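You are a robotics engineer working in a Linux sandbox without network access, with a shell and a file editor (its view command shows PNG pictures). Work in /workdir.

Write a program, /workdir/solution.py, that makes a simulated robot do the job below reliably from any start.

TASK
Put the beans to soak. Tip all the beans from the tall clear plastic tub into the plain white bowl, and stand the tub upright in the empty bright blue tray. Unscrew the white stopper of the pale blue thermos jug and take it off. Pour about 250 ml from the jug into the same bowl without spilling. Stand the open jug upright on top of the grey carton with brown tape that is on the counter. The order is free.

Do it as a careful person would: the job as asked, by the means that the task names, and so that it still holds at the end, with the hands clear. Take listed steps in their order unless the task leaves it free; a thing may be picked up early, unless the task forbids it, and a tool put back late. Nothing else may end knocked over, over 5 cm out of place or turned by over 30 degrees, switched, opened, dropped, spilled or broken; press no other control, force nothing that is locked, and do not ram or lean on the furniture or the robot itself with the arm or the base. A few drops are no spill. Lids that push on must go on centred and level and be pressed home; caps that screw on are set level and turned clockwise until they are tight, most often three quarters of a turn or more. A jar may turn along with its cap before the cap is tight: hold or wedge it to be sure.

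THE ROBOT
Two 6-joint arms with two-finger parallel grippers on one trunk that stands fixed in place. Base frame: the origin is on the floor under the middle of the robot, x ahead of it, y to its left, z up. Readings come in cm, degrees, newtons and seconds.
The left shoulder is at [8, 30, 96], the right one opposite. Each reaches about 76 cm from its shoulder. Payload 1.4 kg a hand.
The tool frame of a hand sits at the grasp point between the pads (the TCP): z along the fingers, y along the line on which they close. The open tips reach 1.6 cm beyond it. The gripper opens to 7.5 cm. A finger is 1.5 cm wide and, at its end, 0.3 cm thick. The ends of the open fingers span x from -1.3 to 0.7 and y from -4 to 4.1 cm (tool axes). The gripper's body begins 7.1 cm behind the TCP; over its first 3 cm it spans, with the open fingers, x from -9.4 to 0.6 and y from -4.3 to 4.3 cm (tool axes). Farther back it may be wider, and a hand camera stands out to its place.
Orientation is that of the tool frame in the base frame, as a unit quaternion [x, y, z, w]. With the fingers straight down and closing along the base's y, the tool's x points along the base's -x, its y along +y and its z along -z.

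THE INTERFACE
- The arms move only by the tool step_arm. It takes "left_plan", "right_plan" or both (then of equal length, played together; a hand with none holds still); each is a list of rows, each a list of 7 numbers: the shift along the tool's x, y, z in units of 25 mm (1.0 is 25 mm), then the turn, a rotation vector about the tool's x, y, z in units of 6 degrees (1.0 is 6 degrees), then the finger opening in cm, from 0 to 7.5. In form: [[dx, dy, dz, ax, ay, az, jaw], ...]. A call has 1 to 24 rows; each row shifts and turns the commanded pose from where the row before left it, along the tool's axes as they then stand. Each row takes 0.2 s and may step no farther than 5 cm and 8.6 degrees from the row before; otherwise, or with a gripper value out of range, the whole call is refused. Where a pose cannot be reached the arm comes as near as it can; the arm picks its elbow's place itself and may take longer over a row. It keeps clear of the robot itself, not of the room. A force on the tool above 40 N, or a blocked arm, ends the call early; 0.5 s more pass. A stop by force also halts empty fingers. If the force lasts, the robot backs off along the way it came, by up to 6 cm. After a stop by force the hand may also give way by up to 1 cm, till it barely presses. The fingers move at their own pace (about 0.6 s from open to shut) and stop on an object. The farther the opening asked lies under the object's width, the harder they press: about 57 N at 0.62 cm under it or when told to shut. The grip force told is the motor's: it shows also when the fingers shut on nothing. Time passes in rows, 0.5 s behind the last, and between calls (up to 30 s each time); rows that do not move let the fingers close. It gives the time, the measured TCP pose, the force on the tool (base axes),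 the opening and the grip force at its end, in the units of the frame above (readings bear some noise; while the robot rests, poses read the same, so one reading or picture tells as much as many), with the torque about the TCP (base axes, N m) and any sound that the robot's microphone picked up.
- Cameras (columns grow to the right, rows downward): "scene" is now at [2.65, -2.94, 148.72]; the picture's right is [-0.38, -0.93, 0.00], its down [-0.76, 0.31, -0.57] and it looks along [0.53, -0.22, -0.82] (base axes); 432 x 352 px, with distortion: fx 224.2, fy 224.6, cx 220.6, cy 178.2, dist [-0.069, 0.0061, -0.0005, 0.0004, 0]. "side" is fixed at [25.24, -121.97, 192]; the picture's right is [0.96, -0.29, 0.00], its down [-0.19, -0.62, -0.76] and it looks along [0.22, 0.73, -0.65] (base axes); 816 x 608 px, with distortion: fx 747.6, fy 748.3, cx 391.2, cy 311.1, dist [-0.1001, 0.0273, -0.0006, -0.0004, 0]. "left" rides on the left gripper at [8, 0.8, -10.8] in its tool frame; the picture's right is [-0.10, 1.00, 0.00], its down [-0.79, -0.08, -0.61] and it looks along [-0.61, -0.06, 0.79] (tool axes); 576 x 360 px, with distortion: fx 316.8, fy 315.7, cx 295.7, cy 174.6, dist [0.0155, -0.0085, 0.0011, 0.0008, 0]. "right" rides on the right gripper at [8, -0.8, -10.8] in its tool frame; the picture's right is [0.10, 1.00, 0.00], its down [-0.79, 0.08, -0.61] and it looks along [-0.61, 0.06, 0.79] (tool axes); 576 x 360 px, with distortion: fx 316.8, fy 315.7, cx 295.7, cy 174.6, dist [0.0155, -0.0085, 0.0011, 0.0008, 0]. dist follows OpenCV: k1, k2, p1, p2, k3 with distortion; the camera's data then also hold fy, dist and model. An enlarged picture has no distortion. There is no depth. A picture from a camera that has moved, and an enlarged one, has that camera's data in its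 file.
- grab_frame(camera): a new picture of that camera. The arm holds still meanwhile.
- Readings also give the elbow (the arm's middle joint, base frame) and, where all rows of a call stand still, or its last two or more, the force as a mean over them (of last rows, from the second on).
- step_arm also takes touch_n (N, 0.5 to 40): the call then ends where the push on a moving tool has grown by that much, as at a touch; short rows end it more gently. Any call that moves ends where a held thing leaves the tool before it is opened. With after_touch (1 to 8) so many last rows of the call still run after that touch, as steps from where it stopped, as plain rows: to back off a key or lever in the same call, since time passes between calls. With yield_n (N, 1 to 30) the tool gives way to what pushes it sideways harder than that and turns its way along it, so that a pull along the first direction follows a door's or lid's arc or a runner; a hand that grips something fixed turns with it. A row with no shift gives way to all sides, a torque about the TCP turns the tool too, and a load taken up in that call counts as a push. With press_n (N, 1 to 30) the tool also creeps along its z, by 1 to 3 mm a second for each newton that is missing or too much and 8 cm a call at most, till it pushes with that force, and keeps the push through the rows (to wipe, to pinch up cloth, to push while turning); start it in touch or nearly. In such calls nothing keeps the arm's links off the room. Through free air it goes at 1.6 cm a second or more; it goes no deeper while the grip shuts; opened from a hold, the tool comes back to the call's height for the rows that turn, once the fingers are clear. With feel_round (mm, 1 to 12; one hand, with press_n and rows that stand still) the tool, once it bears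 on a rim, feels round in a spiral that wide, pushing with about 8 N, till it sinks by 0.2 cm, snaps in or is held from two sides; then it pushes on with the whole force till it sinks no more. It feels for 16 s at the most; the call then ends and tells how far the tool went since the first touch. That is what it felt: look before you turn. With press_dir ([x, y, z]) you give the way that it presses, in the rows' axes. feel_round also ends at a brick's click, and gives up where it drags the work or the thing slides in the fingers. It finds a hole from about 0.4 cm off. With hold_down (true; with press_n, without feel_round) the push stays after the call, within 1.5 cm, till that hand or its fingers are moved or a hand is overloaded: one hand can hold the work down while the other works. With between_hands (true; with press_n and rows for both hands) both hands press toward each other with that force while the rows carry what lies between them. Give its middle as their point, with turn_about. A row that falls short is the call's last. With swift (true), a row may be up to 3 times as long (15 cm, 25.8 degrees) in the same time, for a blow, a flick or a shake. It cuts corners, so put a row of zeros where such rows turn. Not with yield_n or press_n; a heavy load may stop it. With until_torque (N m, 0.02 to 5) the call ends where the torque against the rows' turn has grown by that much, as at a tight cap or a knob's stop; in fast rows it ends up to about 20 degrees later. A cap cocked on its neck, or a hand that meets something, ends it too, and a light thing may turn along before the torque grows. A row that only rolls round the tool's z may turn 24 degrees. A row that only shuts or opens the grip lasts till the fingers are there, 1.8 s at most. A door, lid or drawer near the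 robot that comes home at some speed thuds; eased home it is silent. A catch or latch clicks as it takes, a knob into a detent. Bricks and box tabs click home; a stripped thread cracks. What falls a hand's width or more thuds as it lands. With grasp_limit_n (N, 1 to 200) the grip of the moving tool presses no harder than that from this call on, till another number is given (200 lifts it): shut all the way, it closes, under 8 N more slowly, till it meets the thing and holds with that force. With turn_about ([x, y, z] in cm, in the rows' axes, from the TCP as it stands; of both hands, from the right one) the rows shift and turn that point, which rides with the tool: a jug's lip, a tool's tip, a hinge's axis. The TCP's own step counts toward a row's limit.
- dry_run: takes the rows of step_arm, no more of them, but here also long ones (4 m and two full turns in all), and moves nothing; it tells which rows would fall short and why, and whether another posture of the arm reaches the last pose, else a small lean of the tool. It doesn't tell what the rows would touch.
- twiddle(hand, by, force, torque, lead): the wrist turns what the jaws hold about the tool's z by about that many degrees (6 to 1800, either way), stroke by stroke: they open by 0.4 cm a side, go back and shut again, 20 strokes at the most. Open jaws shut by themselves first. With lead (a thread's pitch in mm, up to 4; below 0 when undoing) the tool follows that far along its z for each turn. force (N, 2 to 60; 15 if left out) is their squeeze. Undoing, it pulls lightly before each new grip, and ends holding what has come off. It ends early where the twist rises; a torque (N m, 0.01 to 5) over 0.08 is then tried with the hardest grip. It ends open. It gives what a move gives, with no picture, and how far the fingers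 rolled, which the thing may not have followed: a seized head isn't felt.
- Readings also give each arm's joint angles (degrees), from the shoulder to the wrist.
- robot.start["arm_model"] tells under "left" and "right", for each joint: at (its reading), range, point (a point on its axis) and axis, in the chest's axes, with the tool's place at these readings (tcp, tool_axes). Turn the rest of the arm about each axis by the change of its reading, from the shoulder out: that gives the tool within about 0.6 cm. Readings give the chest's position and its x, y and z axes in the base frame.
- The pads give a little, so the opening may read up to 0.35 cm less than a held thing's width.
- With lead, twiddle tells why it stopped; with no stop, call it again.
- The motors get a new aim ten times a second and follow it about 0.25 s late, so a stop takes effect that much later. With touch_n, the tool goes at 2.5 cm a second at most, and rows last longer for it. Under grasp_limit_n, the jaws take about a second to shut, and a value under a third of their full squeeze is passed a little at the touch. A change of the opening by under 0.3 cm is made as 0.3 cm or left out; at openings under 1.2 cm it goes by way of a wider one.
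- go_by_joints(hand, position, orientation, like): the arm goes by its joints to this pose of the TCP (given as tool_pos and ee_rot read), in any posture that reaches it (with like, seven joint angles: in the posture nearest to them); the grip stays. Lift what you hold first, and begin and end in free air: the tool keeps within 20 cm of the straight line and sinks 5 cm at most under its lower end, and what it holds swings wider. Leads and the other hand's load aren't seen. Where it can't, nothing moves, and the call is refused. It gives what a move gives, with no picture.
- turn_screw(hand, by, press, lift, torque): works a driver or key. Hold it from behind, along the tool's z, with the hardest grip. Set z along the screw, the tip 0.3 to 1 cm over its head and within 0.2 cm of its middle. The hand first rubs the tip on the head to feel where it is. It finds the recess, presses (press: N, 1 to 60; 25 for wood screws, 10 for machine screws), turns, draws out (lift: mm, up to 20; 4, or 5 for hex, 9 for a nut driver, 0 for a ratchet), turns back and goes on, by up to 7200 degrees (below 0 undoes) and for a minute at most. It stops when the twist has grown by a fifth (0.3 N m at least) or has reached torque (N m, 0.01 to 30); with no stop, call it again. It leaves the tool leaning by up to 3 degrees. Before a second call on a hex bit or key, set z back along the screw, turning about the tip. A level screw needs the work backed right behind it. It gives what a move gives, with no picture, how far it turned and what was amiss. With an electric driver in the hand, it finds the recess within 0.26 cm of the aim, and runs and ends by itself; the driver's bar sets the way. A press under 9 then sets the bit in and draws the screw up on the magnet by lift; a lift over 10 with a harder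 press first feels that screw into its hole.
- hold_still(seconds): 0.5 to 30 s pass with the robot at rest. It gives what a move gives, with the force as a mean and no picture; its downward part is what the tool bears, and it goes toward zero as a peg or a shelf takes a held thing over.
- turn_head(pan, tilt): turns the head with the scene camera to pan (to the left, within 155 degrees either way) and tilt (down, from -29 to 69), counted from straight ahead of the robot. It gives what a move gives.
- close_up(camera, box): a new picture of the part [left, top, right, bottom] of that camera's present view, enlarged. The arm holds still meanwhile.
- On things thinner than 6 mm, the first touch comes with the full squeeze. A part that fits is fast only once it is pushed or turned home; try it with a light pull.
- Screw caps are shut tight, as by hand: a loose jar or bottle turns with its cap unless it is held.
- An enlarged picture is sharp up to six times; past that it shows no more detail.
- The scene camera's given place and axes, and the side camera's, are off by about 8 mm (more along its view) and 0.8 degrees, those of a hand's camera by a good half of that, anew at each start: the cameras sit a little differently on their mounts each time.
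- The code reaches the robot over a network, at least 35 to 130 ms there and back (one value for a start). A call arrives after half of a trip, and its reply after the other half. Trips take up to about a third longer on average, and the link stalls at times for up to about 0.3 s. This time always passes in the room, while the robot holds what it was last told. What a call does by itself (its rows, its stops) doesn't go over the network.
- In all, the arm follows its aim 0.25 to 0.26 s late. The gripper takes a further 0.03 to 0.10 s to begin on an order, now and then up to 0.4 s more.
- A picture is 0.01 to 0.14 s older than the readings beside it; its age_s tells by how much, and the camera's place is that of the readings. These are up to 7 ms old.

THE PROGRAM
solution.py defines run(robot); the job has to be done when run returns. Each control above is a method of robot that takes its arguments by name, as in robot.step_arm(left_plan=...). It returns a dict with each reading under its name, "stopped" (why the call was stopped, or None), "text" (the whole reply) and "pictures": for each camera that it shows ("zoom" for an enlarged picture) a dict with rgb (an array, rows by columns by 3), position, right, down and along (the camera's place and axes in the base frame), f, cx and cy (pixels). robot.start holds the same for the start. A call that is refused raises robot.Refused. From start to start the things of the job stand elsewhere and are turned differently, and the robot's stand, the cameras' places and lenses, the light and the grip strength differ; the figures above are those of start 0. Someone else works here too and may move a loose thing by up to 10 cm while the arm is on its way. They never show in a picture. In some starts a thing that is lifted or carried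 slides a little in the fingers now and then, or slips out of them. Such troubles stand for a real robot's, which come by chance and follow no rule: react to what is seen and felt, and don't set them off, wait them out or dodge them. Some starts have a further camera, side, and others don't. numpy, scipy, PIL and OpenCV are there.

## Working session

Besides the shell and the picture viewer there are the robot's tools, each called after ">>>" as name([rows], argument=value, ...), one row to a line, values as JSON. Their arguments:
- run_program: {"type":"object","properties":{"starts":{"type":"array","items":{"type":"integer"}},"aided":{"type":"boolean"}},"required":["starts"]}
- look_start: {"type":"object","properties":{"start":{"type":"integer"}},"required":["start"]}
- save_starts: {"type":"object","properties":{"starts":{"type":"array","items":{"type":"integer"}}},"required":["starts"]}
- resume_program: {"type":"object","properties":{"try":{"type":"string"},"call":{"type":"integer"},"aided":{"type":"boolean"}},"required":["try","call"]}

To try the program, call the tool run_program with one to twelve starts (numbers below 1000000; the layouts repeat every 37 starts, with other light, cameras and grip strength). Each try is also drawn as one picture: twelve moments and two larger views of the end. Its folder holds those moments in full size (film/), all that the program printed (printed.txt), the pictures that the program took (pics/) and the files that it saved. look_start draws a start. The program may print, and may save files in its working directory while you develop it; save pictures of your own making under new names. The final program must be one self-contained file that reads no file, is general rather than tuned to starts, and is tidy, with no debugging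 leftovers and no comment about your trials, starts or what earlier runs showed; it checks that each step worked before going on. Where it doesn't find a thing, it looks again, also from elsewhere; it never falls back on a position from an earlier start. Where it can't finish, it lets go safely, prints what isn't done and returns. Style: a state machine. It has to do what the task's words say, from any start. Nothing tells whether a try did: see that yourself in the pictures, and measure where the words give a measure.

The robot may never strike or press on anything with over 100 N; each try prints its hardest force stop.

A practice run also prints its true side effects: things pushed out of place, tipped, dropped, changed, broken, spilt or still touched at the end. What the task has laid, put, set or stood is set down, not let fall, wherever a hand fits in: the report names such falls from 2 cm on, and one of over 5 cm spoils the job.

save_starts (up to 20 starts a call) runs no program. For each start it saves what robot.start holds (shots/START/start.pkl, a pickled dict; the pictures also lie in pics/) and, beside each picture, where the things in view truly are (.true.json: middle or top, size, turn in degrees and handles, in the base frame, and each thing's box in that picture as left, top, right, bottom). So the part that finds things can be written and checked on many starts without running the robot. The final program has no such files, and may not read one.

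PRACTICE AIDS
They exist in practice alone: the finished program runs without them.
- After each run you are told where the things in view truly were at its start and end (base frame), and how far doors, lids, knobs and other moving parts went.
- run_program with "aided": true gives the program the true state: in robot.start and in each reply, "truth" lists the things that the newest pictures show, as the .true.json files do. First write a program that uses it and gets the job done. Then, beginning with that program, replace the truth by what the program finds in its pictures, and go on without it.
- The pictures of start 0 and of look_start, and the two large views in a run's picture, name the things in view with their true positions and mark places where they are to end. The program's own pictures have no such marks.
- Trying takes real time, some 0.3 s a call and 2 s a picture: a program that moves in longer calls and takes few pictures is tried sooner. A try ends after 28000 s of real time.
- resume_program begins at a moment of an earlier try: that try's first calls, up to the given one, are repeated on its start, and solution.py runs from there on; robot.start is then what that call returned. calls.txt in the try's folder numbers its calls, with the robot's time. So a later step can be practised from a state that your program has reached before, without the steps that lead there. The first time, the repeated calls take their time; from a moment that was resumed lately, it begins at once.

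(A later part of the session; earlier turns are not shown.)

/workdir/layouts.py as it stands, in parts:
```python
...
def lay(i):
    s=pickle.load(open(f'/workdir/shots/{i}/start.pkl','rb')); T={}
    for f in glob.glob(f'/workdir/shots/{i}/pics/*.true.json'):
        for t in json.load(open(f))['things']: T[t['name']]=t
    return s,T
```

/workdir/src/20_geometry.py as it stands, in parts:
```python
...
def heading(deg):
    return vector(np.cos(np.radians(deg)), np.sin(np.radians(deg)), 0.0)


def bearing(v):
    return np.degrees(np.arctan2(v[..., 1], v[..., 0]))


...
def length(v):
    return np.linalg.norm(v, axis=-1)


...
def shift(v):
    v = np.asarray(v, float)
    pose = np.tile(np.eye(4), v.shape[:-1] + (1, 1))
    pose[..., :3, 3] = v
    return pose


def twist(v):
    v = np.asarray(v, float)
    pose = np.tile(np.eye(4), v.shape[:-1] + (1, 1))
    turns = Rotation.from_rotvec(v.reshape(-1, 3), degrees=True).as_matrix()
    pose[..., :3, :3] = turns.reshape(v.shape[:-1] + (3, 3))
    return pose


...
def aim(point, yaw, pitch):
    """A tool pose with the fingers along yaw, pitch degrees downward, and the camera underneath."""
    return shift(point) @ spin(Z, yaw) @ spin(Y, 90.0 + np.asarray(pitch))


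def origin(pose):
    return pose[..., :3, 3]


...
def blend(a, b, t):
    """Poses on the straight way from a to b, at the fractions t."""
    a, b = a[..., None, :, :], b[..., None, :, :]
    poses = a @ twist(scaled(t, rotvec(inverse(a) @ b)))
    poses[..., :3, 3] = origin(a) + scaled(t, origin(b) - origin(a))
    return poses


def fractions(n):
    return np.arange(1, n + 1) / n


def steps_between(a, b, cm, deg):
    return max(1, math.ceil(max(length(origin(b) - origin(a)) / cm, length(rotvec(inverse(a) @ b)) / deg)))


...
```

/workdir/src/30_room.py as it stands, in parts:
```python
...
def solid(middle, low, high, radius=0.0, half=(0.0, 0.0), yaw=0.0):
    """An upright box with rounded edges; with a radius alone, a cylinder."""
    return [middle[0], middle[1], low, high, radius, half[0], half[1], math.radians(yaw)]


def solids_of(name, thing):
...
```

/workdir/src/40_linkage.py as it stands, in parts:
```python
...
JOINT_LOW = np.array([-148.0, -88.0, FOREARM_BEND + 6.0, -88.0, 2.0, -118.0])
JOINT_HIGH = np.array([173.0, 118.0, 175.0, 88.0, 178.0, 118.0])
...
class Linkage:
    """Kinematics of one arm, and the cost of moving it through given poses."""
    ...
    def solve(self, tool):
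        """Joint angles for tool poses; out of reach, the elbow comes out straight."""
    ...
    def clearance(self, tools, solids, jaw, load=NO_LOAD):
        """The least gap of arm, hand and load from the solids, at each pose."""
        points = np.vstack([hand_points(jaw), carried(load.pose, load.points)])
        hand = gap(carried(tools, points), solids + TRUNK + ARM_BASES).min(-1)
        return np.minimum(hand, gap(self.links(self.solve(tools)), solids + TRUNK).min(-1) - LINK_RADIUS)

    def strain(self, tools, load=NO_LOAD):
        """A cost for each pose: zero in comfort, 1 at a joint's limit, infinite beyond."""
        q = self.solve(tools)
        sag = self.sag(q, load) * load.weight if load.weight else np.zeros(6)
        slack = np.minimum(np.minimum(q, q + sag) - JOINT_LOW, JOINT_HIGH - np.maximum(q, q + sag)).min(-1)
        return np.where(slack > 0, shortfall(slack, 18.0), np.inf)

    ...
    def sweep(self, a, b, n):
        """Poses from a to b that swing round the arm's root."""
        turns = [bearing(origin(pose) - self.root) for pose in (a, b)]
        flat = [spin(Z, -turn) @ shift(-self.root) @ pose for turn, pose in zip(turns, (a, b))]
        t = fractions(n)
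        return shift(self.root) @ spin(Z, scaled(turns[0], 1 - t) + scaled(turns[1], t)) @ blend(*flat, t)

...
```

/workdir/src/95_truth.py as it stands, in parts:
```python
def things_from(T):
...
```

```bash
cd /workdir && cat src/74_eyes.py src/80_job.py src/95_truth.py src/96_aided.py
```

```text
class Eyes:
    """Finds things with the head camera, and steers the hands by their own cameras."""

    def __init__(self, robot):
        self.robot = robot
        self.mounts = {camera: np.eye(4) for camera in ("scene", "left", "right")}
        self.wide = View(robot.start["pictures"]["scene"])
        self.floor_plan = None

    def take(self, camera):
        return View(self.robot.grab_frame(camera=camera)["pictures"][camera], self.mounts[camera])

    def remount(self, camera, view, correction):
        """From now on, move the camera as the correction moves this view."""
        self.mounts[camera] = self.mounts[camera] @ inverse(view.pose) @ correction @ view.pose

    def calibrate(self, arm):
        """Find how a hand's camera sits on its mount, from the open fingers that it sees."""
        view = View(self.robot.start["pictures"][arm.hand])
        seen, match = view.fit(fingers_outline, arm.pose, (1.2, 1.2, 1.2, 0.0, 0.0, 0.0))
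        if match > 0.35:
            self.remount(arm.hand, view, arm.pose @ inverse(seen))

    def level(self, feet):
        """Correct the head camera by the feet of things that all stand on the counter; gives the correction."""
        eye, along = self.wide.eye, self.wide.pose[:3, 2]
        doubt = np.array([0.014, 0.014, 0.9])
        slopes = doubt * vector(feet[:, 1] - eye[1], eye[0] - feet[:, 0], along[2])
        fix = doubt * np.linalg.solve(slopes.T @ slopes + 0.4 ** 2 * np.eye(3), slopes.T @ (COUNTER - feet[:, 2]))
        correction = shift(eye + fix[2] * along) @ twist(np.degrees([fix[0], fix[1], 0.0])) @ shift(-eye)
        self.remount("scene", self.wide, correction)
        self.glance()
        return correction

    def glance(self):
        self.wide = self.take("scene")

    def face(self, point):
        way = point - self.wide.eye
        self.robot.turn_head(pan=float(bearing(way)), tilt=min(math.degrees(math.atan2(-way[2], length(way[:2]))), 65.0))
        self.glance()

    def close_up(self, point, reach):
        """An enlarged picture of what lies within that reach of the point."""
        if not self.wide.shows(point, 0.8 * reach * self.wide.focal[0] / length(point - self.wide.eye)):
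            self.face(point)
        rim = point + reach * np.vstack([self.wide.pose[:3, :2].T, -self.wide.pose[:3, :2].T])
        pixels = np.clip(self.wide.pixels(rim), 0, self.wide.size - 1)
        reply = self.robot.close_up(camera="scene", box=[int(v) for v in (*pixels.min(0), *pixels.max(0))])
        return View(reply["pictures"]["zoom"], self.mounts["scene"])

    def inspect(self, name, pose, spread, turned=True):
        """The pose of a thing that is near the given one, from a close look; None if it isn't there."""
        look = LOOKS[name]
        pivot = look.middle * Z
        view = self.close_up(carried(pose, pivot[None])[0], look.reach)
        if not turned:
            pose = view.fit(body_outline, pose, spread, pivot)[0] @ spin(Z, np.arange(0.0, 360.0, 4.0))
            outlines = [jug_outline(view.eye_of(p)) for p in pose]
            pose = pose[np.argmax([(view.match(p[None], o, 2.0)[0] - 0.25) * len(o) for p, o in zip(pose, outlines)])]
        pose, match = view.fit(look.outline, pose, spread, pivot)
        return pose if match > look.least_match else None

    def find(self, name, places):
        """The pose of a thing that stands near one of the places in the last wide picture, or None."""
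        for guess in candidates(self.wide, name, places):
            pose = self.inspect(name, guess, (4.0, 4.0, 3.0, 2.0, 2.0, 8.0), name != "jug")
            if pose is not None:
                return pose
        return None

    def search(self, name, places):
        """Find a thing; look again, and with the head turned, if it isn't seen at once."""
        for offset in (None, 0.0, 35.0, -35.0):
            if offset is not None:
                self.face(places.mean(0) + offset * Y)
            pose = self.find(name, places)
            if pose is not None:
                return pose
        raise Setback(f"the {name} is not to be seen")

    def chart(self, things):
        """Note where the counter is bare, or covered only by the known things."""
        mask = (likeness(self.wide, "counter") > 0.1).astype(np.uint8)
        for name, thing in things.items():
            for x, y, low, high, radius, hx, hy, yaw in solids_of(name, thing):
                box = carried(shift((x, y, 0.0)) @ spin(Z, math.degrees(yaw)), corners((2 * hx, 2 * hy, 0.0), 0.0))
                points = box[:, None] + np.vstack([ring(radius + 1.5, low), ring(radius + 1.5, high)])
                cv2.fillConvexPoly(mask, cv2.convexHull(self.wide.pixels(points.reshape(-1, 3)).astype(np.int32)), 1)
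        self.floor_plan = self.wide, cv2.medianBlur(mask, 5).astype(np.float32)

    def bare(self, places, radius):
        view, mask = self.floor_plan
        probes = places[:, None] + np.vstack([ring(radius, 0.0), ring(radius / 2, 0.0, 5)])
        return view.read(mask, view.pixels(probes)).min(-1) > 0.5

    def sight(self, arm, outline, pose, pivot, reach):
        """The pose at which the hand's camera sees a part that is expected at the given pose, or None."""
        view = self.take(arm.hand)
        view.eye -= arm.bias
        seen, match = view.fit(outline, pose, (reach, reach, reach, 7.0, 7.0, 6.0), pivot)
        return seen if match > 0.27 else None


# ---------------------------------------------------------------- the job

class Job:
    """The state machine. Each state does one step, checks it, and returns the next state."""

    def __init__(self, robot):
        self.robot = robot
        self.left, self.right = Arm(robot, "left"), Arm(robot, "right")
        self.holder = self.turner = self.tipper = None
        self.eyes = Eyes(robot)
        self.things = {}

    def solids(self, arm, *skip):
        """What the arm has to keep clear of: the things but those named, and the other arm."""
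        other = self.left if arm is self.right else self.right
        things = [s for name, thing in self.things.items() if name not in skip for s in solids_of(name, thing)]
        return things + (other.as_solids(other.pose, other.opening) if other.goal is not other.home else [])

    def park(self, arm):
        if arm.goal is not arm.home:
            arm.travel(arm.home, self.solids(arm))
            arm.goal = arm.home

    def close_in(self, arm, name, part, grasp, jaw, rise=1.0):
        """Bring the open hand to the grasp, steering by its own camera."""
        thing = self.things[name]
        arm.jaw = jaw
        arm.travel(backed(grasp, STAND_OFF, rise), self.solids(arm))
        for back in (3.5, 0.0):
            arm.settle()
            seen = self.eyes.sight(arm, part, thing)
            grasp = shift(seen.at - thing.at) @ grasp
            self.things[name] = thing = seen
            arm.glide(backed(grasp, back), 1.0)
        arm.settle(0.3, 1)
        self.eyes.sight(arm, part, thing)

    def unfold(self):
        self.things = self.eyes.survey()
        for arm in (self.left, self.right):
            self.park(arm)
        return self.survey

    def survey(self):
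        self.things = self.eyes.survey()
        costs = []
        for arm in (self.left, self.right):
            load = jug_load(np.eye(4), handle_grasp(arm, np.eye(4)), JUG_WEIGHT + 1.0)
            solids = self.solids(arm, "jug")
            costs.append(pour_options(arm, load, self.things["bowl"], solids, self.eyes.head)[1].min()
                         + carton_options(arm, replace(load, weight=10.5), self.things["carton"], solids)[1].min())
        self.holder, self.turner = (self.left, self.right)[::1 if costs[0] < costs[1] + 0.3 else -1]
        return self.turn_jug

    def turn_jug(self):
        arm, jug, solids = self.holder, self.things["jug"], self.solids(self.holder, "jug")
        if hold_cost(arm, self.turner, jug.at[None], np.array([jug.yaw]), solids)[0] < 1.2:
            return self.hold_jug
        grasp, path = plan_jug_move(arm, self.turner, jug, solids, self.eyes.bare)
        self.close_in(arm, "jug", "knob", grasp, KNOB_JAW)
        arm.set_jaw(0.0, 200)
        arm.relax()
        jug = self.things["jug"]
        arm.lift(jug_load(jug.pose, arm.pose, 9.0), 1.5)
        path = shift(scaled(np.linspace(1.0, 0.0, len(path)), jug.at + 1.5 * Z - origin(path[0]))) @ path
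        tools = arm.load.tool_at(path)
        n = steps_between(tools[0], tools[1], 1.2, 4.0) + 1
        arm.follow(blend(tools[:-1], tools[1:], fractions(n)).reshape(-1, 4, 4))
        arm.land(shift(-1.5 * Z) @ tools[-1])
        self.things["jug"] = Thing(origin(arm.held) * (1, 1, 0) + COUNTER * Z, bearing(arm.held[:3, 0]))
        arm.release(KNOB_JAW)
        arm.glide(backed(arm.goal, 6.0, 2.0))
        self.park(arm)
        self.things = self.eyes.survey()
        return self.turn_jug

    def hold_jug(self):
        arm = self.holder
        self.close_in(arm, "jug", "handle", handle_grasp(arm, self.things["jug"].pose), HANDLE_JAW)
        arm.set_jaw(0.0, 200)
        arm.relax(times=3)
        return self.unscrew

    def unscrew(self):
        arm, jug = self.turner, self.things["jug"]
        pitch, first, last = plan_strokes(arm, jug.at, self.solids(arm, "jug") + solids_of("jug", jug)[3:])
        middle = (first + last) / 2
        self.close_in(arm, "jug", "knob", knob_grasp(jug.at, middle, pitch), KNOB_JAW)
        foot, self.things["jug"] = self.things["jug"].at, jug
        t = fractions(math.ceil((last - first) / 7.0))
        start = middle
        for stroke in range(16):
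            arm.set_jaw(2.5, 200)
            gripped = arm.pose
            arm.follow(knob_grasp(foot + scaled(2.5 * t, Z), start + t * (last - start), pitch))
            if origin(arm.pose)[2] - origin(gripped)[2] > 1.3:
                break
            foot = foot + (last - start) / 900.0 * Z
            arm.follow([knob_grasp(foot, last, pitch)])
            arm.set_jaw(KNOB_JAW)
            arm.follow(knob_grasp(foot, last + t * (first - last), pitch))
            arm.settle(0.4, 1)
            start = first
        else:
            raise Setback("the stopper does not come loose")
        stopper = shift(foot + (KNOB_TOP - STOPPER_HEIGHT) * Z)
        arm.load = Load(inverse(knob_grasp(foot, last, pitch)) @ stopper, STOPPER_POINTS)
        arm.follow(knob_grasp(foot + scaled(2.5 + 2.5 * fractions(6), Z), last - 30.0 * fractions(6), pitch))
        return self.stow_stopper

    def stow_stopper(self):
        arm = self.turner
        self.eyes.sight(arm, "held", self.things["jug"])
        goal = plan_stopper_place(arm, arm.load, self.solids(arm), self.eyes.bare)
        arm.travel(backed(goal, 0.0, 5.0), self.solids(arm))
        arm.land(goal)
        self.things["stopper"] = Thing(origin(arm.held) * (1, 1, 0) + COUNTER * Z)
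        arm.release(WIDE_JAW)
        arm.glide(backed(arm.goal, 4.0, 4.0))
        self.park(arm)
        return self.pour_water

    def pour_water(self):
        arm = self.holder
        self.things.update({n: t for n, t in self.eyes.survey().items() if n != "jug"})
        arm.lift(jug_load(self.things.pop("jug").pose, arm.pose, 9.0), 2.5)
        paths, costs = pour_options(arm, arm.load, self.things["bowl"], self.solids(arm), self.eyes.head)
        path = paths[cheapest(costs, "the jug does not reach the bowl")]
        self.eyes.water(self.things["bowl"], arm)
        arm.travel(path[0], self.solids(arm))
        arm.settle(0.5, 2)
        pour_experiment(self, arm, path)
        return self.place_jug

    def place_jug(self):
        arm = self.holder
        tools, costs = carton_options(arm, arm.load, self.things["carton"], self.solids(arm))
        goal = tools[cheapest(costs, "the jug does not reach the carton")]
        arm.travel(backed(goal, 0.0, 4.0), self.solids(arm))
        self.eyes.survey()
        arm.land(goal)
        arm.relax(times=2)
        self.things["jug"] = Thing(origin(arm.held), bearing(arm.held[:3, 0]))
        arm.release(HANDLE_JAW)
        arm.glide(backed(arm.goal, STAND_OFF), 1.0)
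        self.park(arm)
        return self.take_tub

    def take_tub(self):
        self.things.update(self.eyes.survey())
        solids = self.solids(self.left, "tub")
        uses = [lambda arm, load: tipping_options(arm, load, self.things["bowl"], solids),
                lambda arm, load: tray_options(arm, load, self.things["tray"], solids)]
        arm, grasp = plan_tub_grasp((self.right, self.left), self.things["tub"], uses, solids)
        self.tipper = arm
        self.close_in(arm, "tub", "tub", grasp, WIDE_JAW, 2.0)
        arm.set_jaw(0.0, 20)
        arm.set_jaw(0.0)
        arm.relax()
        tub = shift(self.things.pop("tub").at) @ spin(Z, yaw_of(arm.pose))
        arm.load = tub_load(tub, arm.pose)
        arm.glide(backed(arm.goal, 0.0, 4.0), 1.0)
        self.eyes.sight(arm, "held", None)
        return self.tip_beans

    def tip_beans(self):
        arm = self.tipper
        paths, costs = tipping_options(arm, arm.load, self.things["bowl"], self.solids(arm))
        path = paths[cheapest(costs, "the tub does not reach the bowl")]
        arm.travel(path[0], self.solids(arm))
        arm.settle(0.4, 2)
        self.eyes.water(self.things["bowl"], arm)
        for a, b in zip(path, path[1:]):
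            arm.follow(blend(a, b, fractions(5)))
            self.eyes.sight(arm, "held", None)
        arm.follow([arm.goal] * 8)
        self.eyes.sight(arm, "held", None)
        self.eyes.water(self.things["bowl"], arm)
        arm.load.weight = 0.3
        arm.follow(blend(path[:0:-1], path[-2::-1], fractions(2)).reshape(-1, 4, 4))
        return self.place_tub

    def place_tub(self):
        arm = self.tipper
        paths, costs = tray_options(arm, arm.load, self.things["tray"], self.solids(arm))
        path = paths[cheapest(costs, "the tub does not reach the tray")]
        arm.travel(path[0], self.solids(arm))
        arm.settle(0.4, 2)
        self.eyes.survey()
        self.eyes.sight(arm, "held", None)
        arm.glide(path[1])
        arm.land(path[2])
        self.things["tub"] = Thing(origin(arm.held))
        arm.release(WIDE_JAW)
        arm.glide(backed(arm.goal, 6.0, 3.0), 1.0)
        self.park(arm)
        self.eyes.survey()
        return None

    def run(self):
        state = self.unfold
        while state:
            state = state()


def run(robot):
    Job(robot).run()
def things_from(T):
    out = {}
    foot = lambda t: np.array([*t.get('centre', t.get('top'))[:2], COUNTER])
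    for name, key in (('bean tub', 'tub'), ('noodle bowl', 'bowl'), ('spare straw carton', 'carton'), ('blue tray', 'tray')):
        if name in T: out[key] = Thing(foot(T[name]), T[name].get('yaw', 0.0))
    if 'thermos jug' in T:
        j = T['thermos jug']; out['jug'] = Thing(foot(j) - 3.0 * heading(j['yaw']), wrap(j['yaw'] + 180.0))
        out['jug'].at[2] = j['centre'][2] - 12.1
    return out
import pickle, traceback, time, os
np.set_printoptions(precision=2, suppress=True, linewidth=220)
LOG = open('log.txt', 'w', buffering=1)
def say(*a): print(*a, file=LOG)
JOB = []
def keep(tag, r, **extra):
    keep.n = getattr(keep, 'n', 0) + 1
    os.makedirs('data', exist_ok=True)
    pic = dict(next(iter(r['pictures'].values()))); rgb = pic.pop('rgb')
    pic['png'] = cv2.imencode('.png', rgb)[1].tobytes()
    job = JOB[0]
    pickle.dump(dict(tag=tag, pic=pic, truth=r.get('truth'), left=job.left.pose, right=job.right.pose, jaws=(job.left.opening, job.right.opening),
                     things={n: (t.at, t.yaw) for n, t in job.things.items()}, **extra), open(f'data/{keep.n:03d}_{tag}.pkl', 'wb'))
def tr(r): return {t['name']: t for t in r.get('truth', [])}
def brief(r, *names):
    return ' '.join(f"{n.split()[-1]} {t.get('centre', t.get('top'))} y{t.get('yaw', 0):.0f} t{t.get('tilt', 0)}" for n, t in tr(r).items() if n in names)
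def box_of(pic, p, half):
    d = np.array(p, float) - pic['position']
    x, y, z = d @ pic['right'], d @ pic['down'], d @ pic['along']
    r2 = (x * x + y * y) / z / z; k = 1 + pic['dist'][0] * r2 + pic['dist'][1] * r2 * r2
    u, v, h = pic['cx'] + pic['f'] * x / z * k, pic['cy'] + pic['fy'] * y / z * k, pic['f'] * half / z
    H, W = pic['rgb'].shape[:2]
    b = [int(max(0, u - h)), int(max(0, v - h)), int(min(W, u + h)), int(min(H, v + h))]
    return b if b[2] - b[0] > 10 and b[3] - b[1] > 10 else None
class Eyes:
    def __init__(self, robot):
        self.robot = robot; self.scene = robot.start['pictures']['scene']; self.head = np.array(self.scene['position']); self.n = 0
    def truth(self):
        return self.robot.grab_frame(camera='side')
    def survey(self):
        self.n += 1
        r = self.robot.grab_frame(camera='scene'); keep('survey', r); self.scene = r['pictures']['scene']
        T = tr(self.truth()); T.update(tr(r)); out = things_from(T)
        say('   survey', ' '.join(f'{n} {t.at} {t.yaw:.0f}' for n, t in out.items()), brief(r, 'thermos stopper'))
        if self.n in (2, 3):
            for n, t in out.items():
                b = box_of(self.scene, t.at + (13 if n == 'jug' else 5) * Z, {'jug': 20, 'tub': 11, 'bowl': 14}.get(n, 23))
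                if b: keep('zoom_' + n, self.robot.close_up(camera='scene', box=b))
        return out
    def bare(self, at, r): return np.ones(len(at), bool)
    def sight(self, arm, part, thing):
        r = self.robot.grab_frame(camera=arm.hand); keep(f'{arm.hand}_{part}', r, load=arm.load.pose)
        say('   sight', part, brief(r, 'thermos jug', 'thermos stopper') if part in ('knob', 'handle') else brief(r, 'bean tub', 'thermos stopper'))
        if part == 'held': return
        seen = things_from(tr(r)).get('tub' if part == 'tub' else 'jug')
        return seen or thing
    def water(self, bowl, arm):
        r = self.robot.close_up(camera='scene', box=box_of(self.scene, bowl.at + 6 * Z, 12)); keep('water', r, held=arm.held)
        say('   water', keep.n, 'tilt read %.1f' % np.degrees(np.arccos(arm.held[2, 2])), brief(r, 'thermos jug', 'bean tub'))
def pour_experiment(job, arm, path):
    def at(th):
        k = min(int((th - 45) // 5), len(path) - 2); return blend(path[k], path[k + 1], np.array([(th - 45) / 5 - k]))[0]
    last = 45
    for th in [50, 55, 60, 63, 66, 69, 72, 74, 76, 78, 80, 82, 84, 86]:
        arm.follow([at(t) for t in np.linspace(last, th, 3)[1:]]); last = th
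        job.eyes.water(job.things['bowl'], arm)
    arm.follow([at(t) for t in np.arange(last, 44.9, -4)] + [at(45)])
    job.eyes.water(job.things['bowl'], arm)
    arm.lift(arm.load, 0.0) if False else arm.settle(0.5, 2)
_follow = Arm.follow
def follow(self, goals, share=1.0):
    orig = self.robot.step_arm
    class P:
        def step_arm(_, **kw):
            r = orig(**kw); P.r = r
            notes = [k for k in r if 'reach' in k or 'sound' in k or 'heard' in k or 'clear' in k]
            if notes: say('     NOTE', [(k, r[k]) for k in notes])
            return r
    robot, self.robot = self.robot, P()
    try: _follow(self, goals, share)
    finally:
        self.robot = robot
        lag = self.solve(self.command) - self.solve(self.pose)
        say(f"[{P.r['t']:.1f}] {self.hand[0]} n{len(goals)} at {origin(self.pose)} err {origin(self.pose) - origin(self.goal)} {np.round(rotvec(self.pose @ inverse(self.goal)), 1)} lag {np.round(lag, 1)} W {self.load.weight:.1f} op {self.opening} F {P.r[self.hand + '_wrist_force']}")
Arm.follow = follow
def run(robot):
    job = Job(robot); JOB.append(job); state = job.unfold
    try:
        while state:
            say('==', state.__name__); state = state()
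    except Exception:
        say(traceback.format_exc()); print(traceback.format_exc()[-300:])
```

```bash
cd /workdir && cat vis.py fake.py t_knob.py t_wide.py lg.py layouts.py; ls; ls runs
```

```text
import glob,pickle,cv2,numpy as np,time
np.set_printoptions(precision=2,suppress=True,linewidth=200)
src=''.join(open(f).read() for n in (10,20,30,40,50,70,72,74,95) for f in glob.glob(f'/workdir/src/{n}_*.py'))
exec(compile(src,'all','exec'))
from dd import rd
from mont import mont
from layouts import lay
def draw(view,items,s=1,dots=False):
    im=cv2.resize(np.clip(view.rgb,0,255).astype(np.uint8)[:,:,::-1],None,fx=s,fy=s,interpolation=cv2.INTER_CUBIC).copy()
    for pose,model,col in items:
        o=model(carried(inverse(pose),view.eye[None])[0]) if callable(model) else model
        a,b=[(view.pixels(carried(pose,o[:,k]))+.5)*s-.5 for k in (0,1)]
        for p,q in zip(a,b):
            p,q=p+(q-p)*.25,p+(q-p)*.75
            if abs(p).max()<5000: cv2.line(im,tuple(np.round(p*16).astype(int)),tuple(np.round(q*16).astype(int)),col,1,cv2.LINE_AA,4)
    return im
def label(im,t):
    cv2.putText(im,t,(3,14),0,.45,(0,0,0),3); cv2.putText(im,t,(3,14),0,.45,(0,255,255),1); return im
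"""kinematic stand-in robot for catching plain bugs"""
import sys,os,numpy as np,pickle
from layouts import lay
os.makedirs('/tmp/fk',exist_ok=True); os.chdir('/tmp/fk')
exec(open('/workdir/solution.py').read())
class Robot:
    class Refused(Exception): pass
    def __init__(s,i):
        s.start,s.T=lay(i); s.t=0; s.p={}
        for h in('left','right'):
            T=shift(s.start[h+'_tool_pos']); T[:3,:3]=Rotation.from_quat(s.start[h+'_ee_rot']).as_matrix(); s.p[h]=T
        s.j={'left':7.5,'right':7.5}
    def rep(s):
        r=dict(t=s.t,stopped=None,truth=list(s.T.values()))
        for h,T in s.p.items():
            a=getattr(JOB[0],h); T=a.goal
            r.update({h+'_tool_pos':origin(T).tolist(),h+'_ee_rot':Rotation.from_matrix(T[:3,:3]).as_quat().tolist(),h+'_opening':s.j[h],h+'_wrist_force':[0,0,0]})
        return r
    def step_arm(s,left_plan=None,right_plan=None,**k):
        h='left' if left_plan else 'right'; rows=left_plan or right_plan; assert len(rows)<=24
        for r in rows:
            assert np.linalg.norm(r[:3])<=2 and np.linalg.norm(r[3:6])<=8.6/6; s.t+=.2; s.j[h]=r[6]
        s.t+=.6; return s.rep()
    def grab_frame(s,camera): return dict(pictures={camera:s.start['pictures'][camera]},truth=list(s.T.values()))
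    def close_up(s,camera,box): return s.grab_frame(camera)
r=Robot(int(sys.argv[1])); run(r); print(r.t)
from vis import *
import re,sys,functools
def tool(s,h):
    P=shift(s[h+'_tool_pos']); P[:3,:3]=Rotation.from_quat(s[h+'_ee_rot']).as_matrix(); return P
@functools.cache
def mount(n,h):
    s,_=lay(n); P=tool(s,h); F,sc=View(s['pictures'][h]).fit(fingers_outline,P,(1.2,1.2,1.2,0,0,0)); return origin(inverse(P)@F)
def hv(f):
    d=rd(f); h=d['tag'].split('_')[0]; v=View(d['pic']); v.eye-=d[h][:3,:3]@mount(int(re.search(r'start(\d+)',f)[1]),h); return d,v,d[h]
if __name__=='__main__':
    part=sys.argv[1]; ims=[]
    for f in sorted(glob.glob(f'runs/{sys.argv[2]}*/data/*_{part}.pkl')):
        d,v,P=hv(f); j=things_from(d['T']).get('jug')
        if not j: continue
        t=time.time()
        m,piv,sp={'knob':(top_outline,(0,0,24.),(3.5,3.5,3,7,7,10)),'handle':(handle_outline,(-11.65,0,11.),(3.5,3.5,3,7,7,10))}[part]
        F,sc=v.fit(m,j.pose,sp,piv)
        e=carried(F,np.array([piv]))[0]-carried(j.pose,np.array([piv]))[0]
        print(f[5:],'%.2f'%sc,'err in hand',spin(Z,-yaw_of(P))[:3,:3]@e,'rot',spin(Z,-yaw_of(P))[:3,:3]@rotvec(F@inverse(j.pose)),'%.1fs'%(time.time()-t))
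        ims.append(label(draw(v,[(F,m,(0,0,255))])[:260,130:450].copy(),f'{len(ims)} {sc:.2f}'))
    mont(ims[:24],'/tmp/m.png',6)
from vis import *
places=vector(*grid(np.arange(30,101,1.5),np.arange(-90,75,1.5),[COUNTER]))
E={}
t0=time.time()
for i in range(40):
    s,T=lay(i); v=View(s['pictures']['scene']); th=things_from(T)
    for n in LOOKS:
        c=list(candidates(v,n,places)); d=[length(origin(p)-th[n].at) for p in c]
        k=int(np.argmin(d)) if d else -1
        if k!=0 or d[0]>3.5: print(i,n,np.round(d,1),[origin(p)[:2] for p in c])
        if k>=0: E.setdefault(n,[]).append([d[k],abs((bearing(c[k][:3,0])-th[n].yaw+90)%180-90),len(c)])
for n,e in E.items(): print(n,np.mean(e,0),np.max(e,0))
print((time.time()-t0)/40)
import sys,re
# lg.py run state [state..] : compact log of these states
run=sys.argv[1]; want=sys.argv[2:]; on=not want
for l in open(f'/workdir/runs/{run}/log.txt'):
    if l.startswith('=='): on=(not want) or l.split()[1] in want
    if on and not l.startswith('  File') and not l.startswith('    ') or (on and 'NOTE' in l):
        l=re.sub(r'(\d+\.\d)\d',r'\1',l); l=re.sub(r'\s+',' ',l).replace('[ ','[').replace(' ]',']').replace('-0. ','0 ').replace('0. ','0 ')
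        print(l[:200])
import pickle,json,glob,numpy as np
def lay(i):
    s=pickle.load(open(f'/workdir/shots/{i}/start.pkl','rb')); T={}
    for f in glob.glob(f'/workdir/shots/{i}/pics/*.true.json'):
        for t in json.load(open(f))['things']: T[t['name']]=t
    return s,T
__pycache__
build.sh
dd.py
dev.py
fake.py
layouts.py
lg.py
mont.py
old
pics
runs
shots
solution.py
src
start0
summ.py
t_fing.py
t_knob.py
t_plan.py
t_shape.py
t_tub.py
t_tub2.py
t_wide.py
vis.py
003_start0
004_start0
005_start0
006_start0
007_start1
007_start4
007_start5
007_start6
007_start7
007_start9
008_start0
009_start0
010_start0
011_start0
011_start1
011_start14
011_start21
012_start2
013_start0
014_start0
015_start0
```

View /workdir/start0/pics/000_side.png

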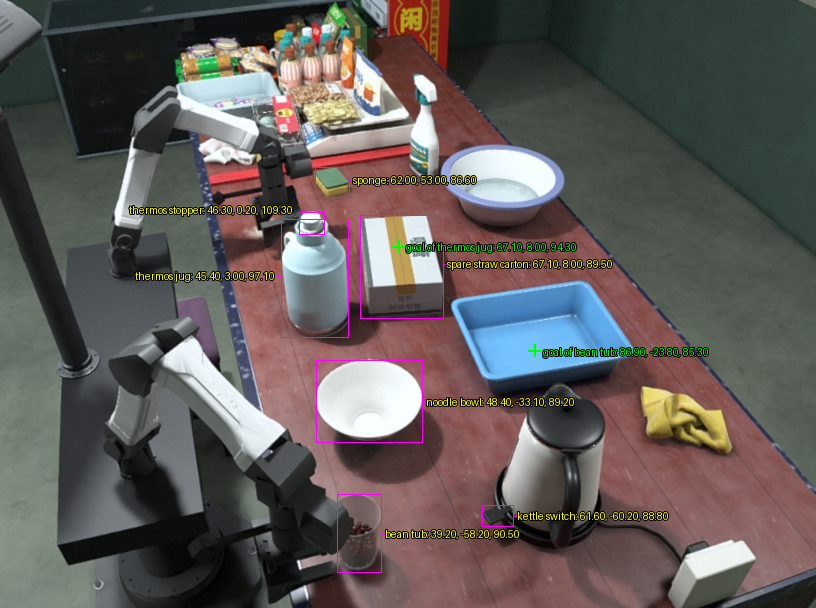

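```bash
cd /workdir && cat dd.py mont.py t_plan.py | head -120; python - <<'E'
from layouts import lay
import numpy as np
for i in range(37):
    s,T=lay(i)
    print(i, np.round(s['left_tool_pos']), np.round(s['right_tool_pos']), np.round(s['left_ee_rot'],1), s['head pan, tilt'], 'side' in s['pictures'])
s,T=lay(0)
for n,t in T.items(): print(n,{k:v for k,v in t.items() if k not in('name','box')})
E
```

```text
import pickle,glob,cv2,numpy as np
def rd(f):
    d=pickle.load(open(f,'rb')); d['pic']['rgb']=cv2.imdecode(np.frombuffer(d['pic'].pop('png'),np.uint8),1); d['T']={t['name']:t for t in d['truth'] or []}; d['f']=f; return d
def bgr(f): return rd(f)['pic']['rgb'][:,:,::-1].copy()
import sys,cv2,numpy as np
def mont(files,out,cols=3,scale=1.0,label=True):
    ims=[]
    for f in files:
        im=cv2.imread(f) if isinstance(f,str) else f
        if scale!=1: im=cv2.resize(im,None,fx=scale,fy=scale,interpolation=cv2.INTER_CUBIC if scale>1 else cv2.INTER_AREA)
        if label and isinstance(f,str): cv2.putText(im,f[-28:],(3,12),0,0.4,(0,255,255),1)
        ims.append(im)
    h=max(i.shape[0] for i in ims); w=max(i.shape[1] for i in ims)
    rows=(len(ims)+cols-1)//cols
    M=np.zeros((rows*h,cols*w,3),np.uint8)
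    for k,i in enumerate(ims): M[k//cols*h:k//cols*h+i.shape[0],k%cols*w:k%cols*w+i.shape[1]]=i
    cv2.imwrite(out,M)
if __name__=='__main__':
    mont(sys.argv[4:],sys.argv[1],int(sys.argv[2]),float(sys.argv[3]))
import time,sys
exec(''.join(open(f'src/{n}.py').read() for n in ['10_head','20_geometry','30_room','40_linkage','50_plans','95_truth']))
from layouts import lay
np.set_printoptions(precision=0,suppress=True)
L,R=Linkage('left'),Linkage('right')
free=lambda at,r: np.ones(len(at),bool)
eye=np.array([2.6,0,149.])
for i in map(int,sys.argv[1:]) if sys.argv[1:] else range(37):
    s,T=lay(i); th=things_from(T); t0=time.time()
    S=lambda *skip:[x for n,t in th.items() if n not in skip for x in solids_of(n,t)]
    o=f'{i}: '
    try:
        cs=[]
        for A in (L,R):
            ld=jug_load(np.eye(4),handle_grasp(A,np.eye(4)),13.)
            cs.append(pour_options(A,ld,th['bowl'],S('jug'),eye)[1].min()+carton_options(A,replace(ld,weight=10.5),th['carton'],S('jug'))[1].min())
        o+='%.1f/%.1f '%tuple(cs); H,U=(L,R) if cs[0]<=cs[1]+.3 else (R,L); o+=H.hand[0]
        for k in range(5):
            j=th['jug']; c=hold_cost(H,U,j.at[None],np.array([j.yaw]),S('jug'))[0]
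            if c<1.2: break
            g,path=plan_jug_move(H,U,j,S('jug'),free)
            th['jug']=Thing(np.array([*origin(path[-1])[:2],85]),bearing(path[-1][:3,0]))
        o+=f' m{k} c{c:.1f}'
        j=th['jug']; g=handle_grasp(H,j.pose)
        st=plan_strokes(U,j.at,S('jug')+solids_of('jug',j)[3:]+H.as_solids(g,2)); o+=' str %.0f %.0f'%(st[0],st[2]-st[1])
        kg=knob_grasp(j.at,0,st[0]); sl=Load(inverse(kg)@shift(j.at+22*Z),STOPPER_POINTS)
        sp=plan_stopper_place(U,sl,S()+H.as_solids(g,2),free); th['stopper']=Thing(np.array([*origin(sp)[:2],85])); o+=f' stop {origin(sp)[:2]}'
        ld=jug_load(j.pose,g,13.)
        a,b=pour_options(H,ld,th['bowl'],S('jug'),eye); p=a[cheapest(b,'pour')]; o+=' pour %.0f %.1f'%(bearing((p[0]@ld.pose)[:3,2]),b.min())
        H.route(backed(g,0,3),backed(p[0],0,3),S('jug')+FURNITURE,2,ld)
        ld.weight=10.5
        a,b=carton_options(H,ld,th['carton'],S('jug')); c=a[cheapest(b,'carton')]; o+=f' cart {origin(inverse(th["carton"].pose)@c@ld.pose)[:2]}'
        H.route(backed(p[0],0,3),backed(c,0,4),S('jug')+FURNITURE,2,ld)
        jp=c@ld.pose; th['jug']=Thing(origin(jp),bearing(jp[:3,0]))
        A,g=plan_tub_grasp([R,L],th['tub'],[lambda A,l:tipping_options(A,l,th['bowl'],S('tub')),lambda A,l:tray_options(A,l,th['tray'],S('tub'))],S('tub'))
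        ld=tub_load(shift(th['tub'].at)@spin(Z,yaw_of(g)),g)
        o+=' | '+A.hand[0]+' p%.0f sw%.0f'%(np.degrees(np.arcsin(-g[2,2])),yaw_of(g)-bearing(origin(g)-A.root))
        a,b=tipping_options(A,ld,th['bowl'],S('tub')); k=np.argmin(b); o+=' tip %.1f'%b[k]+f' {A.solve(a[k,0])[3:]}{A.solve(a[k,-1])[3:]}'
        A.route(backed(g,0,5),a[k,0],S('tub')+FURNITURE,7.5,ld)
        a2,b=tray_options(A,ld,th['tray'],S('tub')); k2=np.argmin(b); o+=' tray %.1f'%b[k2]
        A.route(a[k,0],a2[k2,0],S('tub')+FURNITURE,7.5,ld)
    except Setback as e: o+=' !!! '+str(e)
    print(o,'t%.0f'%(time.time()-t0))
0 [40. 30. 89.] [ 24. -60.  89.] [ 0.  1.  0. -0.] [-22.0, 54.9] True
1 [40. 30. 89.] [ 27. -58.  89.] [0. 1. 0. 0.] [-3.3, 52.7] True
2 [ 31.  30. 103.] [ 24. -46. 103.] [ 0.  1. -0.  0.] [-22.6, 47.3] True
3 [ 31.  30. 103.] [ 21. -52. 103.] [ 0.  1. -0.  0.] [-9.1, 52.4] True
4 [40. 30. 88.] [ 24. -50.  98.] [ 0.  1.  0. -0.] [-8.4, 46.7] True
5 [31. 30. 89.] [ 26. -48.  99.] [0. 1. 0. 0.] [-7.7, 48.4] True
6 [38. 41. 89.] [ 31. -30.  88.] [ 0.  1.  0. -0.] [3.2, 45.5] True
7 [40. 30. 89.] [ 29. -57.  89.] [0. 1. 0. 0.] [-13.9, 50.5] True
8 [ 31.  30. 103.] [ 16. -55. 103.] [0. 1. 0. 0.] [-35.2, 52.5] True
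9 [38. 41. 89.] [ 32. -54.  89.] [0. 1. 0. 0.] [1.3, 47.3] True
10 [50. 30. 89.] [ 32. -55.  89.] [ 0.  1. -0.  0.] [3.4, 50.5] True
11 [40. 30. 88.] [ 33. -54.  89.] [ 0.  1. -0. -0.] [-2.1, 54.9] True
12 [ 31.  30. 103.] [ 24. -46. 103.] [ 0.  1. -0.  0.] [-9.1, 53.4] True
13 [40. 30. 89.] [ 27. -59.  89.] [ 0.  1. -0.  0.] [-21.6, 45.4] True
14 [31. 30. 88.] [ 50. -30.  88.] [ 0.  1. -0.  0.] [-1.1, 44.6] True
15 [38. 41. 89.] [ 34. -52.  89.] [0. 1. 0. 0.] [-0.4, 46.3] True
16 [30. 30. 89.] [ 38. -41.  89.] [ 0.  1.  0. -0.] [-10.3, 50.5] True
17 [40. 30. 88.] [ 29. -57.  89.] [ 0.  1.  0. -0.] [-10.7, 45.9] True
18 [40. 30. 88.] [ 50. -30.  88.] [ 0.  1. -0.  0.] [3.8, 55.4] True
19 [50. 30. 89.] [ 33. -53.  89.] [0. 1. 0. 0.] [2.4, 42.2] True
20 [38. 41. 89.] [ 40. -30.  88.] [0. 1. 0. 0.] [7.0, 45.9] True
21 [40. 30. 89.] [ 39. -30.  88.] [-0.  1. -0.  0.] [13.4, 51.1] True
22 [ 31.  30. 103.] [ 24. -46. 103.] [0. 1. 0. 0.] [-6.5, 52.8] True
23 [38. 41. 89.] [ 38. -41.  88.] [0. 1. 0. 0.] [7.2, 52.1] True
24 [ 24.  46. 104.] [ 30. -30.  88.] [-0.  1.  0.  0.] [9.1, 52.4] True
25 [40. 30. 89.] [ 24. -49.  89.] [0. 1. 0. 0.] [-15.9, 45.6] True
26 [31. 30. 89.] [ 31. -30.  88.] [ 0.  1. -0.  0.] [1.7, 43.1] True
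27 [ 31.  30. 103.] [ 24. -46. 103.] [0. 1. 0. 0.] [-7.1, 43.8] True
28 [29. 38. 89.] [ 35. -50.  89.] [0. 1. 0. 0.] [5.3, 47.3] True
29 [38. 41. 89.] [ 31. -30.  88.] [0. 1. 0. 0.] [-5.1, 46.4] True
30 [40. 30. 89.] [ 31. -55.  89.] [0. 1. 0. 0.] [-4.5, 43.9] True
31 [50. 30. 88.] [ 27. -47.  88.] [0. 1. 0. 0.] [-2.8, 50.7] True
32 [40. 30. 89.] [ 20. -62.  89.] [0. 1. 0. 0.] [-18.7, 50.0] True
33 [40. 30. 89.] [ 25. -49.  88.] [ 0.  1. -0.  0.] [-8.1, 47.6] True
34 [40. 30. 89.] [ 23. -60.  89.] [0. 1. 0. 0.] [-17.1, 52.0] True
35 [39. 22. 89.] [ 40. -30.  89.] [0. 1. 0. 0.] [8.8, 44.3] True
36 [38. 41. 89.] [ 24. -50.  88.] [ 0.  1.  0. -0.] [-3.5, 51.2] True
bean tub {'centre': [39.2, -58.2, 90.5], 'size': [7.6, 7.4, 11.0], 'yaw': 23.0, 'tilt': 0, 'foot_top_z': [85.0, 96.0]}
noodle bowl {'centre': [48.4, -33.1, 89.2], 'size': [19.0, 18.7, 8.5], 'yaw': -16.0, 'tilt': 0, 'foot_top_z': [85.0, 93.5]}
blue tray {'top': [86.9, -23.8, 85.3], 'size': [17.9, 25.0], 'yaw': 86.0}
thermos jug {'centre': [45.4, 3.0, 97.1], 'size': [19.0, 13.0, 24.2], 'yaw': 108.0, 'tilt': 0, 'foot_top_z': [85.0, 109.2], 'handles': [[42.9, 11.0, 96.8]]}
spare straw carton {'centre': [67.1, 8.0, 89.5], 'size': [26.0, 16.0, 9.0], 'yaw': -101.0, 'tilt': 0, 'foot_top_z': [85.0, 94.0]}
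bag drawer {'centre': [50.7, 54.0, 70.5], 'handles': [[30.0, 54.0, 73.0]], 'moves': 'slides', 'axis': [-1.0, 0.0, 0.0], 'now': 0.0, 'shut_open': [0.0, 33.0]}
sponge {'centre': [62.0, 53.0, 86.6], 'corners': [[65.6, 49.0, 85.3], [64.3, 57.9, 85.3], [58.4, 57.0, 86.7], [59.7, 48.1, 87.9]], 'top_z': 88.2}
tool drawer {'centre': [50.6, -53.8, 70.4], 'handles': [[30.0, -53.7, 73.0]], 'moves': 'slides', 'axis': [-1.0, 0.0, 0.0], 'now': 0.0, 'shut_open': [0.0, 33.0]}
stock drawer {'centre': [50.6, 2.7, 70.4], 'handles': [[30.0, 2.8, 73.0]], 'moves': 'slides', 'axis': [-1.0, 0.0, 0.0], 'now': 0.0, 'shut_open': [0.0, 33.0]}
thermos stopper {'centre': [46.3, 0.2, 109.3], 'size': [4.9, 4.9, 4.6], 'yaw': 108.0, 'tilt': 0, 'foot_top_z': [107.0, 111.6]}
kettle switch {'centre': [61.6, -60.2, 88.8], 'handles': [[61.1, -60.3, 89.2]], 'moves': 'turns', 'axis': [0.17, -0.99, 0.0], 'pivot': [65.5, -59.5, 88.8], 'now': 0.0, 'shut_open': [0.0, 14.0]}
```

```bash
cd /workdir && cat > t_unfold.py <<'E'
from vis import *
def tool(s,h):
    P=shift(s[h+'_tool_pos']); P[:3,:3]=Rotation.from_quat(s[h+'_ee_rot']).as_matrix(); return P
def path(A,P):
    at=origin(P); home=aim((15.0, 62.0 * A.side, 112.0), 72.0 * A.side, 30.0)
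    up=P.copy(); up[2,3]=max(at[2],101.0)
    top=aim((at[0],at[1],119.0),bearing(at-A.root),45.0)
    stops=[P,up,top]
    out=[blend(a,b,fractions(steps_between(a,b,2,4))) for a,b in zip(stops,stops[1:])]
    over=shift(7*Z)@home
    out+=[A.sweep(top,over,20),blend(over,home,fractions(3))]
    return out
for i in range(37):
    s,T=lay(i); th=things_from(T); o=f'{i}'
    S=[x for n,t in th.items() for x in solids_of(n,t)]
    k=T.get('kettle switch')
    if k:
        d=np.array(k['pivot'])-k['centre']; d/=length(d); c=np.array(k['centre'])+10*d; S.append(solid(c,85,111,9.5)); o+=f' k{c[:2].round()}'
    for h in('left','right'):
        A=Linkage(h); P=tool(s,h); p=path(A,P)
        o+=f' | {A.clearance(P[None],S,7.5)[0]:.0f} '+str(np.array([A.clearance(x,S,7.5).min() for x in p]).round())+' %.1f'%max(A.strain(x).max() for x in p[1:])+' %.1f'%A.strain(p[0]).max()
    print(o)
E
python t_unfold.py
```

```text
0 k[ 71. -58.] | 13 [13. 14. 19. 14.] 0.9 inf | 2 [ 3. 11. 19. 14.] 0.9 1.0
1 k[ 71. -58.] | 9 [ 9. 10. 19. 14.] 0.9 inf | 11 [11. 18. 19. 14.] 0.9 0.9
2 k[ 71. -58.] | 16 [16. 16. 19. 14.] 0.9 1.0 | 12 [12. 13. 19. 14.] 0.9 0.9
3 k[ 71. -53.] | 12 [12. 12. 19. 14.] 0.9 1.0 | 17 [17. 18. 19. 14.] 0.9 0.9
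4 k[ 71. -48.] | 2 [ 2.  5. 13. 14.] 0.9 inf | 6 [ 7.  8. 19. 14.] 0.5 0.5
5 k[ 71. -48.] | 1 [ 2.  7. 16. 14.] 0.5 0.5 | 6 [ 7.  8. 19. 14.] 0.5 0.5
6 k[ 71. -38.] | 6 [ 6.  7. 16. 14.] 0.9 1.0 | 5 [ 5. 11. 19. 14.] 0.5 0.4
7 k[ 71. -48.] | 9 [ 9.  9. 16. 14.] 0.9 1.0 | 2 [ 3. 11. 19. 14.] 0.9 1.0
8 | 16 [16. 16. 19. 14.] 0.9 0.9 | 17 [17. 17. 19. 14.] 0.9 0.9
9 k[ 71. -48.] | 11 [11. 11. 18. 14.] 0.9 1.0 | 10 [10. 16. 19. 14.] inf inf
10 k[ 71. -48.] | 3 [ 3.  6. 11. 14.] inf inf | 8 [ 8. 14. 19. 14.] 1.0 inf
11 k[ 71. -38.] | -0 [-0.  3. 12. 14.] 0.9 inf | 3 [ 3.  8. 19. 14.] 1.0 inf
12 k[ 71. -58.] | 16 [16. 16. 19. 14.] 0.9 1.0 | 12 [12. 12. 18. 14.] 0.9 1.0
13 k[ 71. -58.] | 13 [13. 14. 19. 14.] 0.9 inf | 5 [ 5.  8. 19. 14.] 0.8 0.9
14 k[ 71. -38.] | 1 [ 2.  4. 14. 14.] 0.5 0.5 | 1 [ 1.  4. 14. 14.] inf inf
15 k[ 71. -38.] | 7 [ 7.  8. 15. 14.] 0.9 1.0 | 10 [10. 16. 19. 14.] inf inf
16 k[ 71. -38.] | 5 [ 6.  8. 18. 14.] 0.5 0.5 | 1 [ 1.  5. 19. 14.] 0.9 0.9
17 k[ 71. -48.] | 8 [ 8.  9. 18. 14.] 0.9 inf | 7 [ 7. 13. 19. 14.] 0.9 1.0
18 k[ 71. -38.] | 4 [ 4.  5. 13. 14.] 0.9 inf | 1 [ 1.  4. 14. 14.] inf inf
19 k[ 71. -48.] | 0 [ 0.  3. 12. 14.] inf inf | 10 [10. 16. 19. 14.] inf inf
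20 k[ 71. -28.] | 4 [ 4.  4. 13. 14.] 0.8 0.9 | 4 [ 4.  7. 19. 14.] 0.9 inf
21 k[ 71. -18.] | 4 [ 4.  7.  9. 14.] 0.9 inf | 7 [ 7. 12. 19. 14.] 1.0 inf
22 k[ 71. -48.] | 5 [ 5.  6. 17. 14.] 0.9 0.9 | 15 [15. 15. 18. 14.] 0.9 1.0
23 k[ 71. -38.] | 2 [ 2.  3. 11. 14.] 0.9 0.9 | 11 [11. 14. 19. 14.] 0.9 1.0
24 k[ 71. -28.] | 12 [12. 13. 19. 14.] 0.9 0.9 | 8 [ 8. 14. 19. 14.] 0.5 0.5
25 k[ 71. -48.] | 8 [ 8.  9. 18. 14.] 0.9 inf | 3 [ 3. 12. 19. 14.] 0.5 0.5
26 k[ 71. -38.] | 2 [ 3.  9. 19. 14.] 0.5 0.5 | 6 [ 6. 14. 19. 14.] 0.5 0.4
27 k[ 71. -48.] | 5 [ 5.  6. 15. 14.] 0.9 1.0 | 15 [15. 15. 18. 14.] 0.9 1.0
28 k[ 71. -38.] | 1 [ 2.  6. 15. 14.] 0.5 0.4 | 8 [ 8. 13. 19. 14.] inf inf
29 k[ 76. -43.] | 9 [ 9. 10. 17. 14.] 0.9 1.0 | 4 [ 4.  9. 19. 14.] 0.4 0.4
30 k[ 71. -48.] | 8 [ 8.  9. 18. 14.] 0.9 1.0 | 15 [15. 20. 19. 14.] 1.0 inf
31 k[ 76. -43.] | 1 [ 1.  3. 11. 14.] inf inf | 1 [ 2. 10. 19. 14.] 0.5 0.5
32 k[ 71. -68.] | 13 [13. 21. 19. 14.] 0.9 inf | 16 [16. 21. 19. 14.] 0.8 0.8
33 k[ 71. -48.] | 4 [ 4.  4. 12. 14.] 0.9 inf | 5 [ 6. 14. 19. 14.] 0.5 0.5
34 k[ 71. -58.] | 13 [13. 20. 19. 14.] 0.9 1.0 | 15 [15. 21. 19. 14.] 0.8 0.9
35 k[ 71. -28.] | 2 [ 2.  3.  7. 14.] 0.9 inf | 3 [ 3. 12. 19. 14.] 0.9 inf
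36 k[ 71. -48.] | 6 [ 6.  8. 15. 14.] 0.9 inf | 5 [ 5. 14. 19. 14.] 0.5 0.5
```

```bash
cd /workdir && cat > t_unfold.py <<'E'
from vis import *
def tool(s,h):
    P=shift(s[h+'_tool_pos']); P[:3,:3]=Rotation.from_quat(s[h+'_ee_rot']).as_matrix(); return P
def path(A,P,z1,draw1,lean,draw2,p2):
    at=origin(P); home=aim((15.0, 62.0 * A.side, 112.0), 72.0 * A.side, 30.0)
    b=bearing(at-A.root); rise=max(z1-at[2],0)
    up=shift(at+rise*Z-draw1*rise/10*heading(b))@twist(-lean*rise/10*heading(b+90))@shift(-at)@P
    top=aim(np.array((at[0],at[1],119.0))-draw2*heading(b),b,p2)
    stops=[P,up,top]
    out=[blend(a,b,fractions(steps_between(a,b,1,2))) for a,b in zip(stops,stops[1:])]
    return out
L=[]
for i in range(37):
    s,T=lay(i); th=things_from(T)
    S=[x for n,t in th.items() for x in solids_of(n,t)]
    for h in('left','right'): L.append((i,Linkage(h),tool(s,h),S))
for par in [(101,0,0,0,45),(97,0,0,0,45),(97,0,0,0,35),(99,0,10,0,35),(99,2,5,0,35),(99,2,5,3,35),(95,0,0,0,30),(100,0,15,0,30),(100,1,10,1,35)]:
    bad=[];lim=[]
    for i,A,P,S in L:
        p=np.concatenate(path(A,P,*par)); c0=A.clearance(P[None],S,7.5)[0]; c=A.clearance(p,S,7.5).min()
        if c<min(c0-.2,4): bad.append(f'{i}{A.hand[0]}:{c0:.1f}>{c:.1f}')
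        q=A.solve(p); over=np.maximum(JOINT_LOW-q,q-JOINT_HIGH).max(0)
        lim.append(over)
    print(par,bad,np.max(lim,0).round(0))
E
python t_unfold.py
```

```text
(101, 0, 0, 0, 45) ['10l:3.2>2.5'] [-80. -55.   6.  20. -82. -58.]
(97, 0, 0, 0, 45) ['10l:3.2>2.8'] [-80. -56.   6.  17. -82. -58.]
(97, 0, 0, 0, 35) ['10l:3.2>2.8'] [-79. -56.   6.  17. -80. -58.]
(99, 0, 10, 0, 35) ['19l:0.5>0.0', '20l:3.7>3.3', '23l:1.9>1.6', '31l:1.2>0.7', '33l:4.1>3.9'] [-79. -58. -24.  -0. -80. -58.]
(99, 2, 5, 0, 35) ['16r:0.7>-0.6', '19l:0.5>0.0', '20l:3.7>2.8', '23l:1.9>1.3', '31l:1.2>0.5', '33l:4.1>3.6'] [-79. -58. -23.   1. -80. -58.]
(99, 2, 5, 3, 35) ['16r:0.7>-0.6', '19l:0.5>0.0', '20l:3.7>2.7', '23l:1.9>1.3', '31l:1.2>0.5', '33l:4.1>3.6'] [-78. -53. -23.   1. -80. -58.]
(95, 0, 0, 0, 30) ['20l:3.7>3.4', '33l:4.1>3.8'] [-78. -53.   1.  12. -78. -58.]
(100, 0, 15, 0, 30) ['19l:0.5>-0.2', '20l:3.7>3.2', '23l:1.9>1.5', '31l:1.2>0.4', '33l:4.1>3.8'] [-78. -53. -32.  -0. -78. -59.]
(100, 1, 10, 1, 35) ['16r:0.7>0.2', '19l:0.5>0.0', '20l:3.7>2.9', '23l:1.9>1.4', '31l:1.2>0.5', '33l:4.1>3.7'] [-79. -56. -29.  -0. -80. -58.]
```

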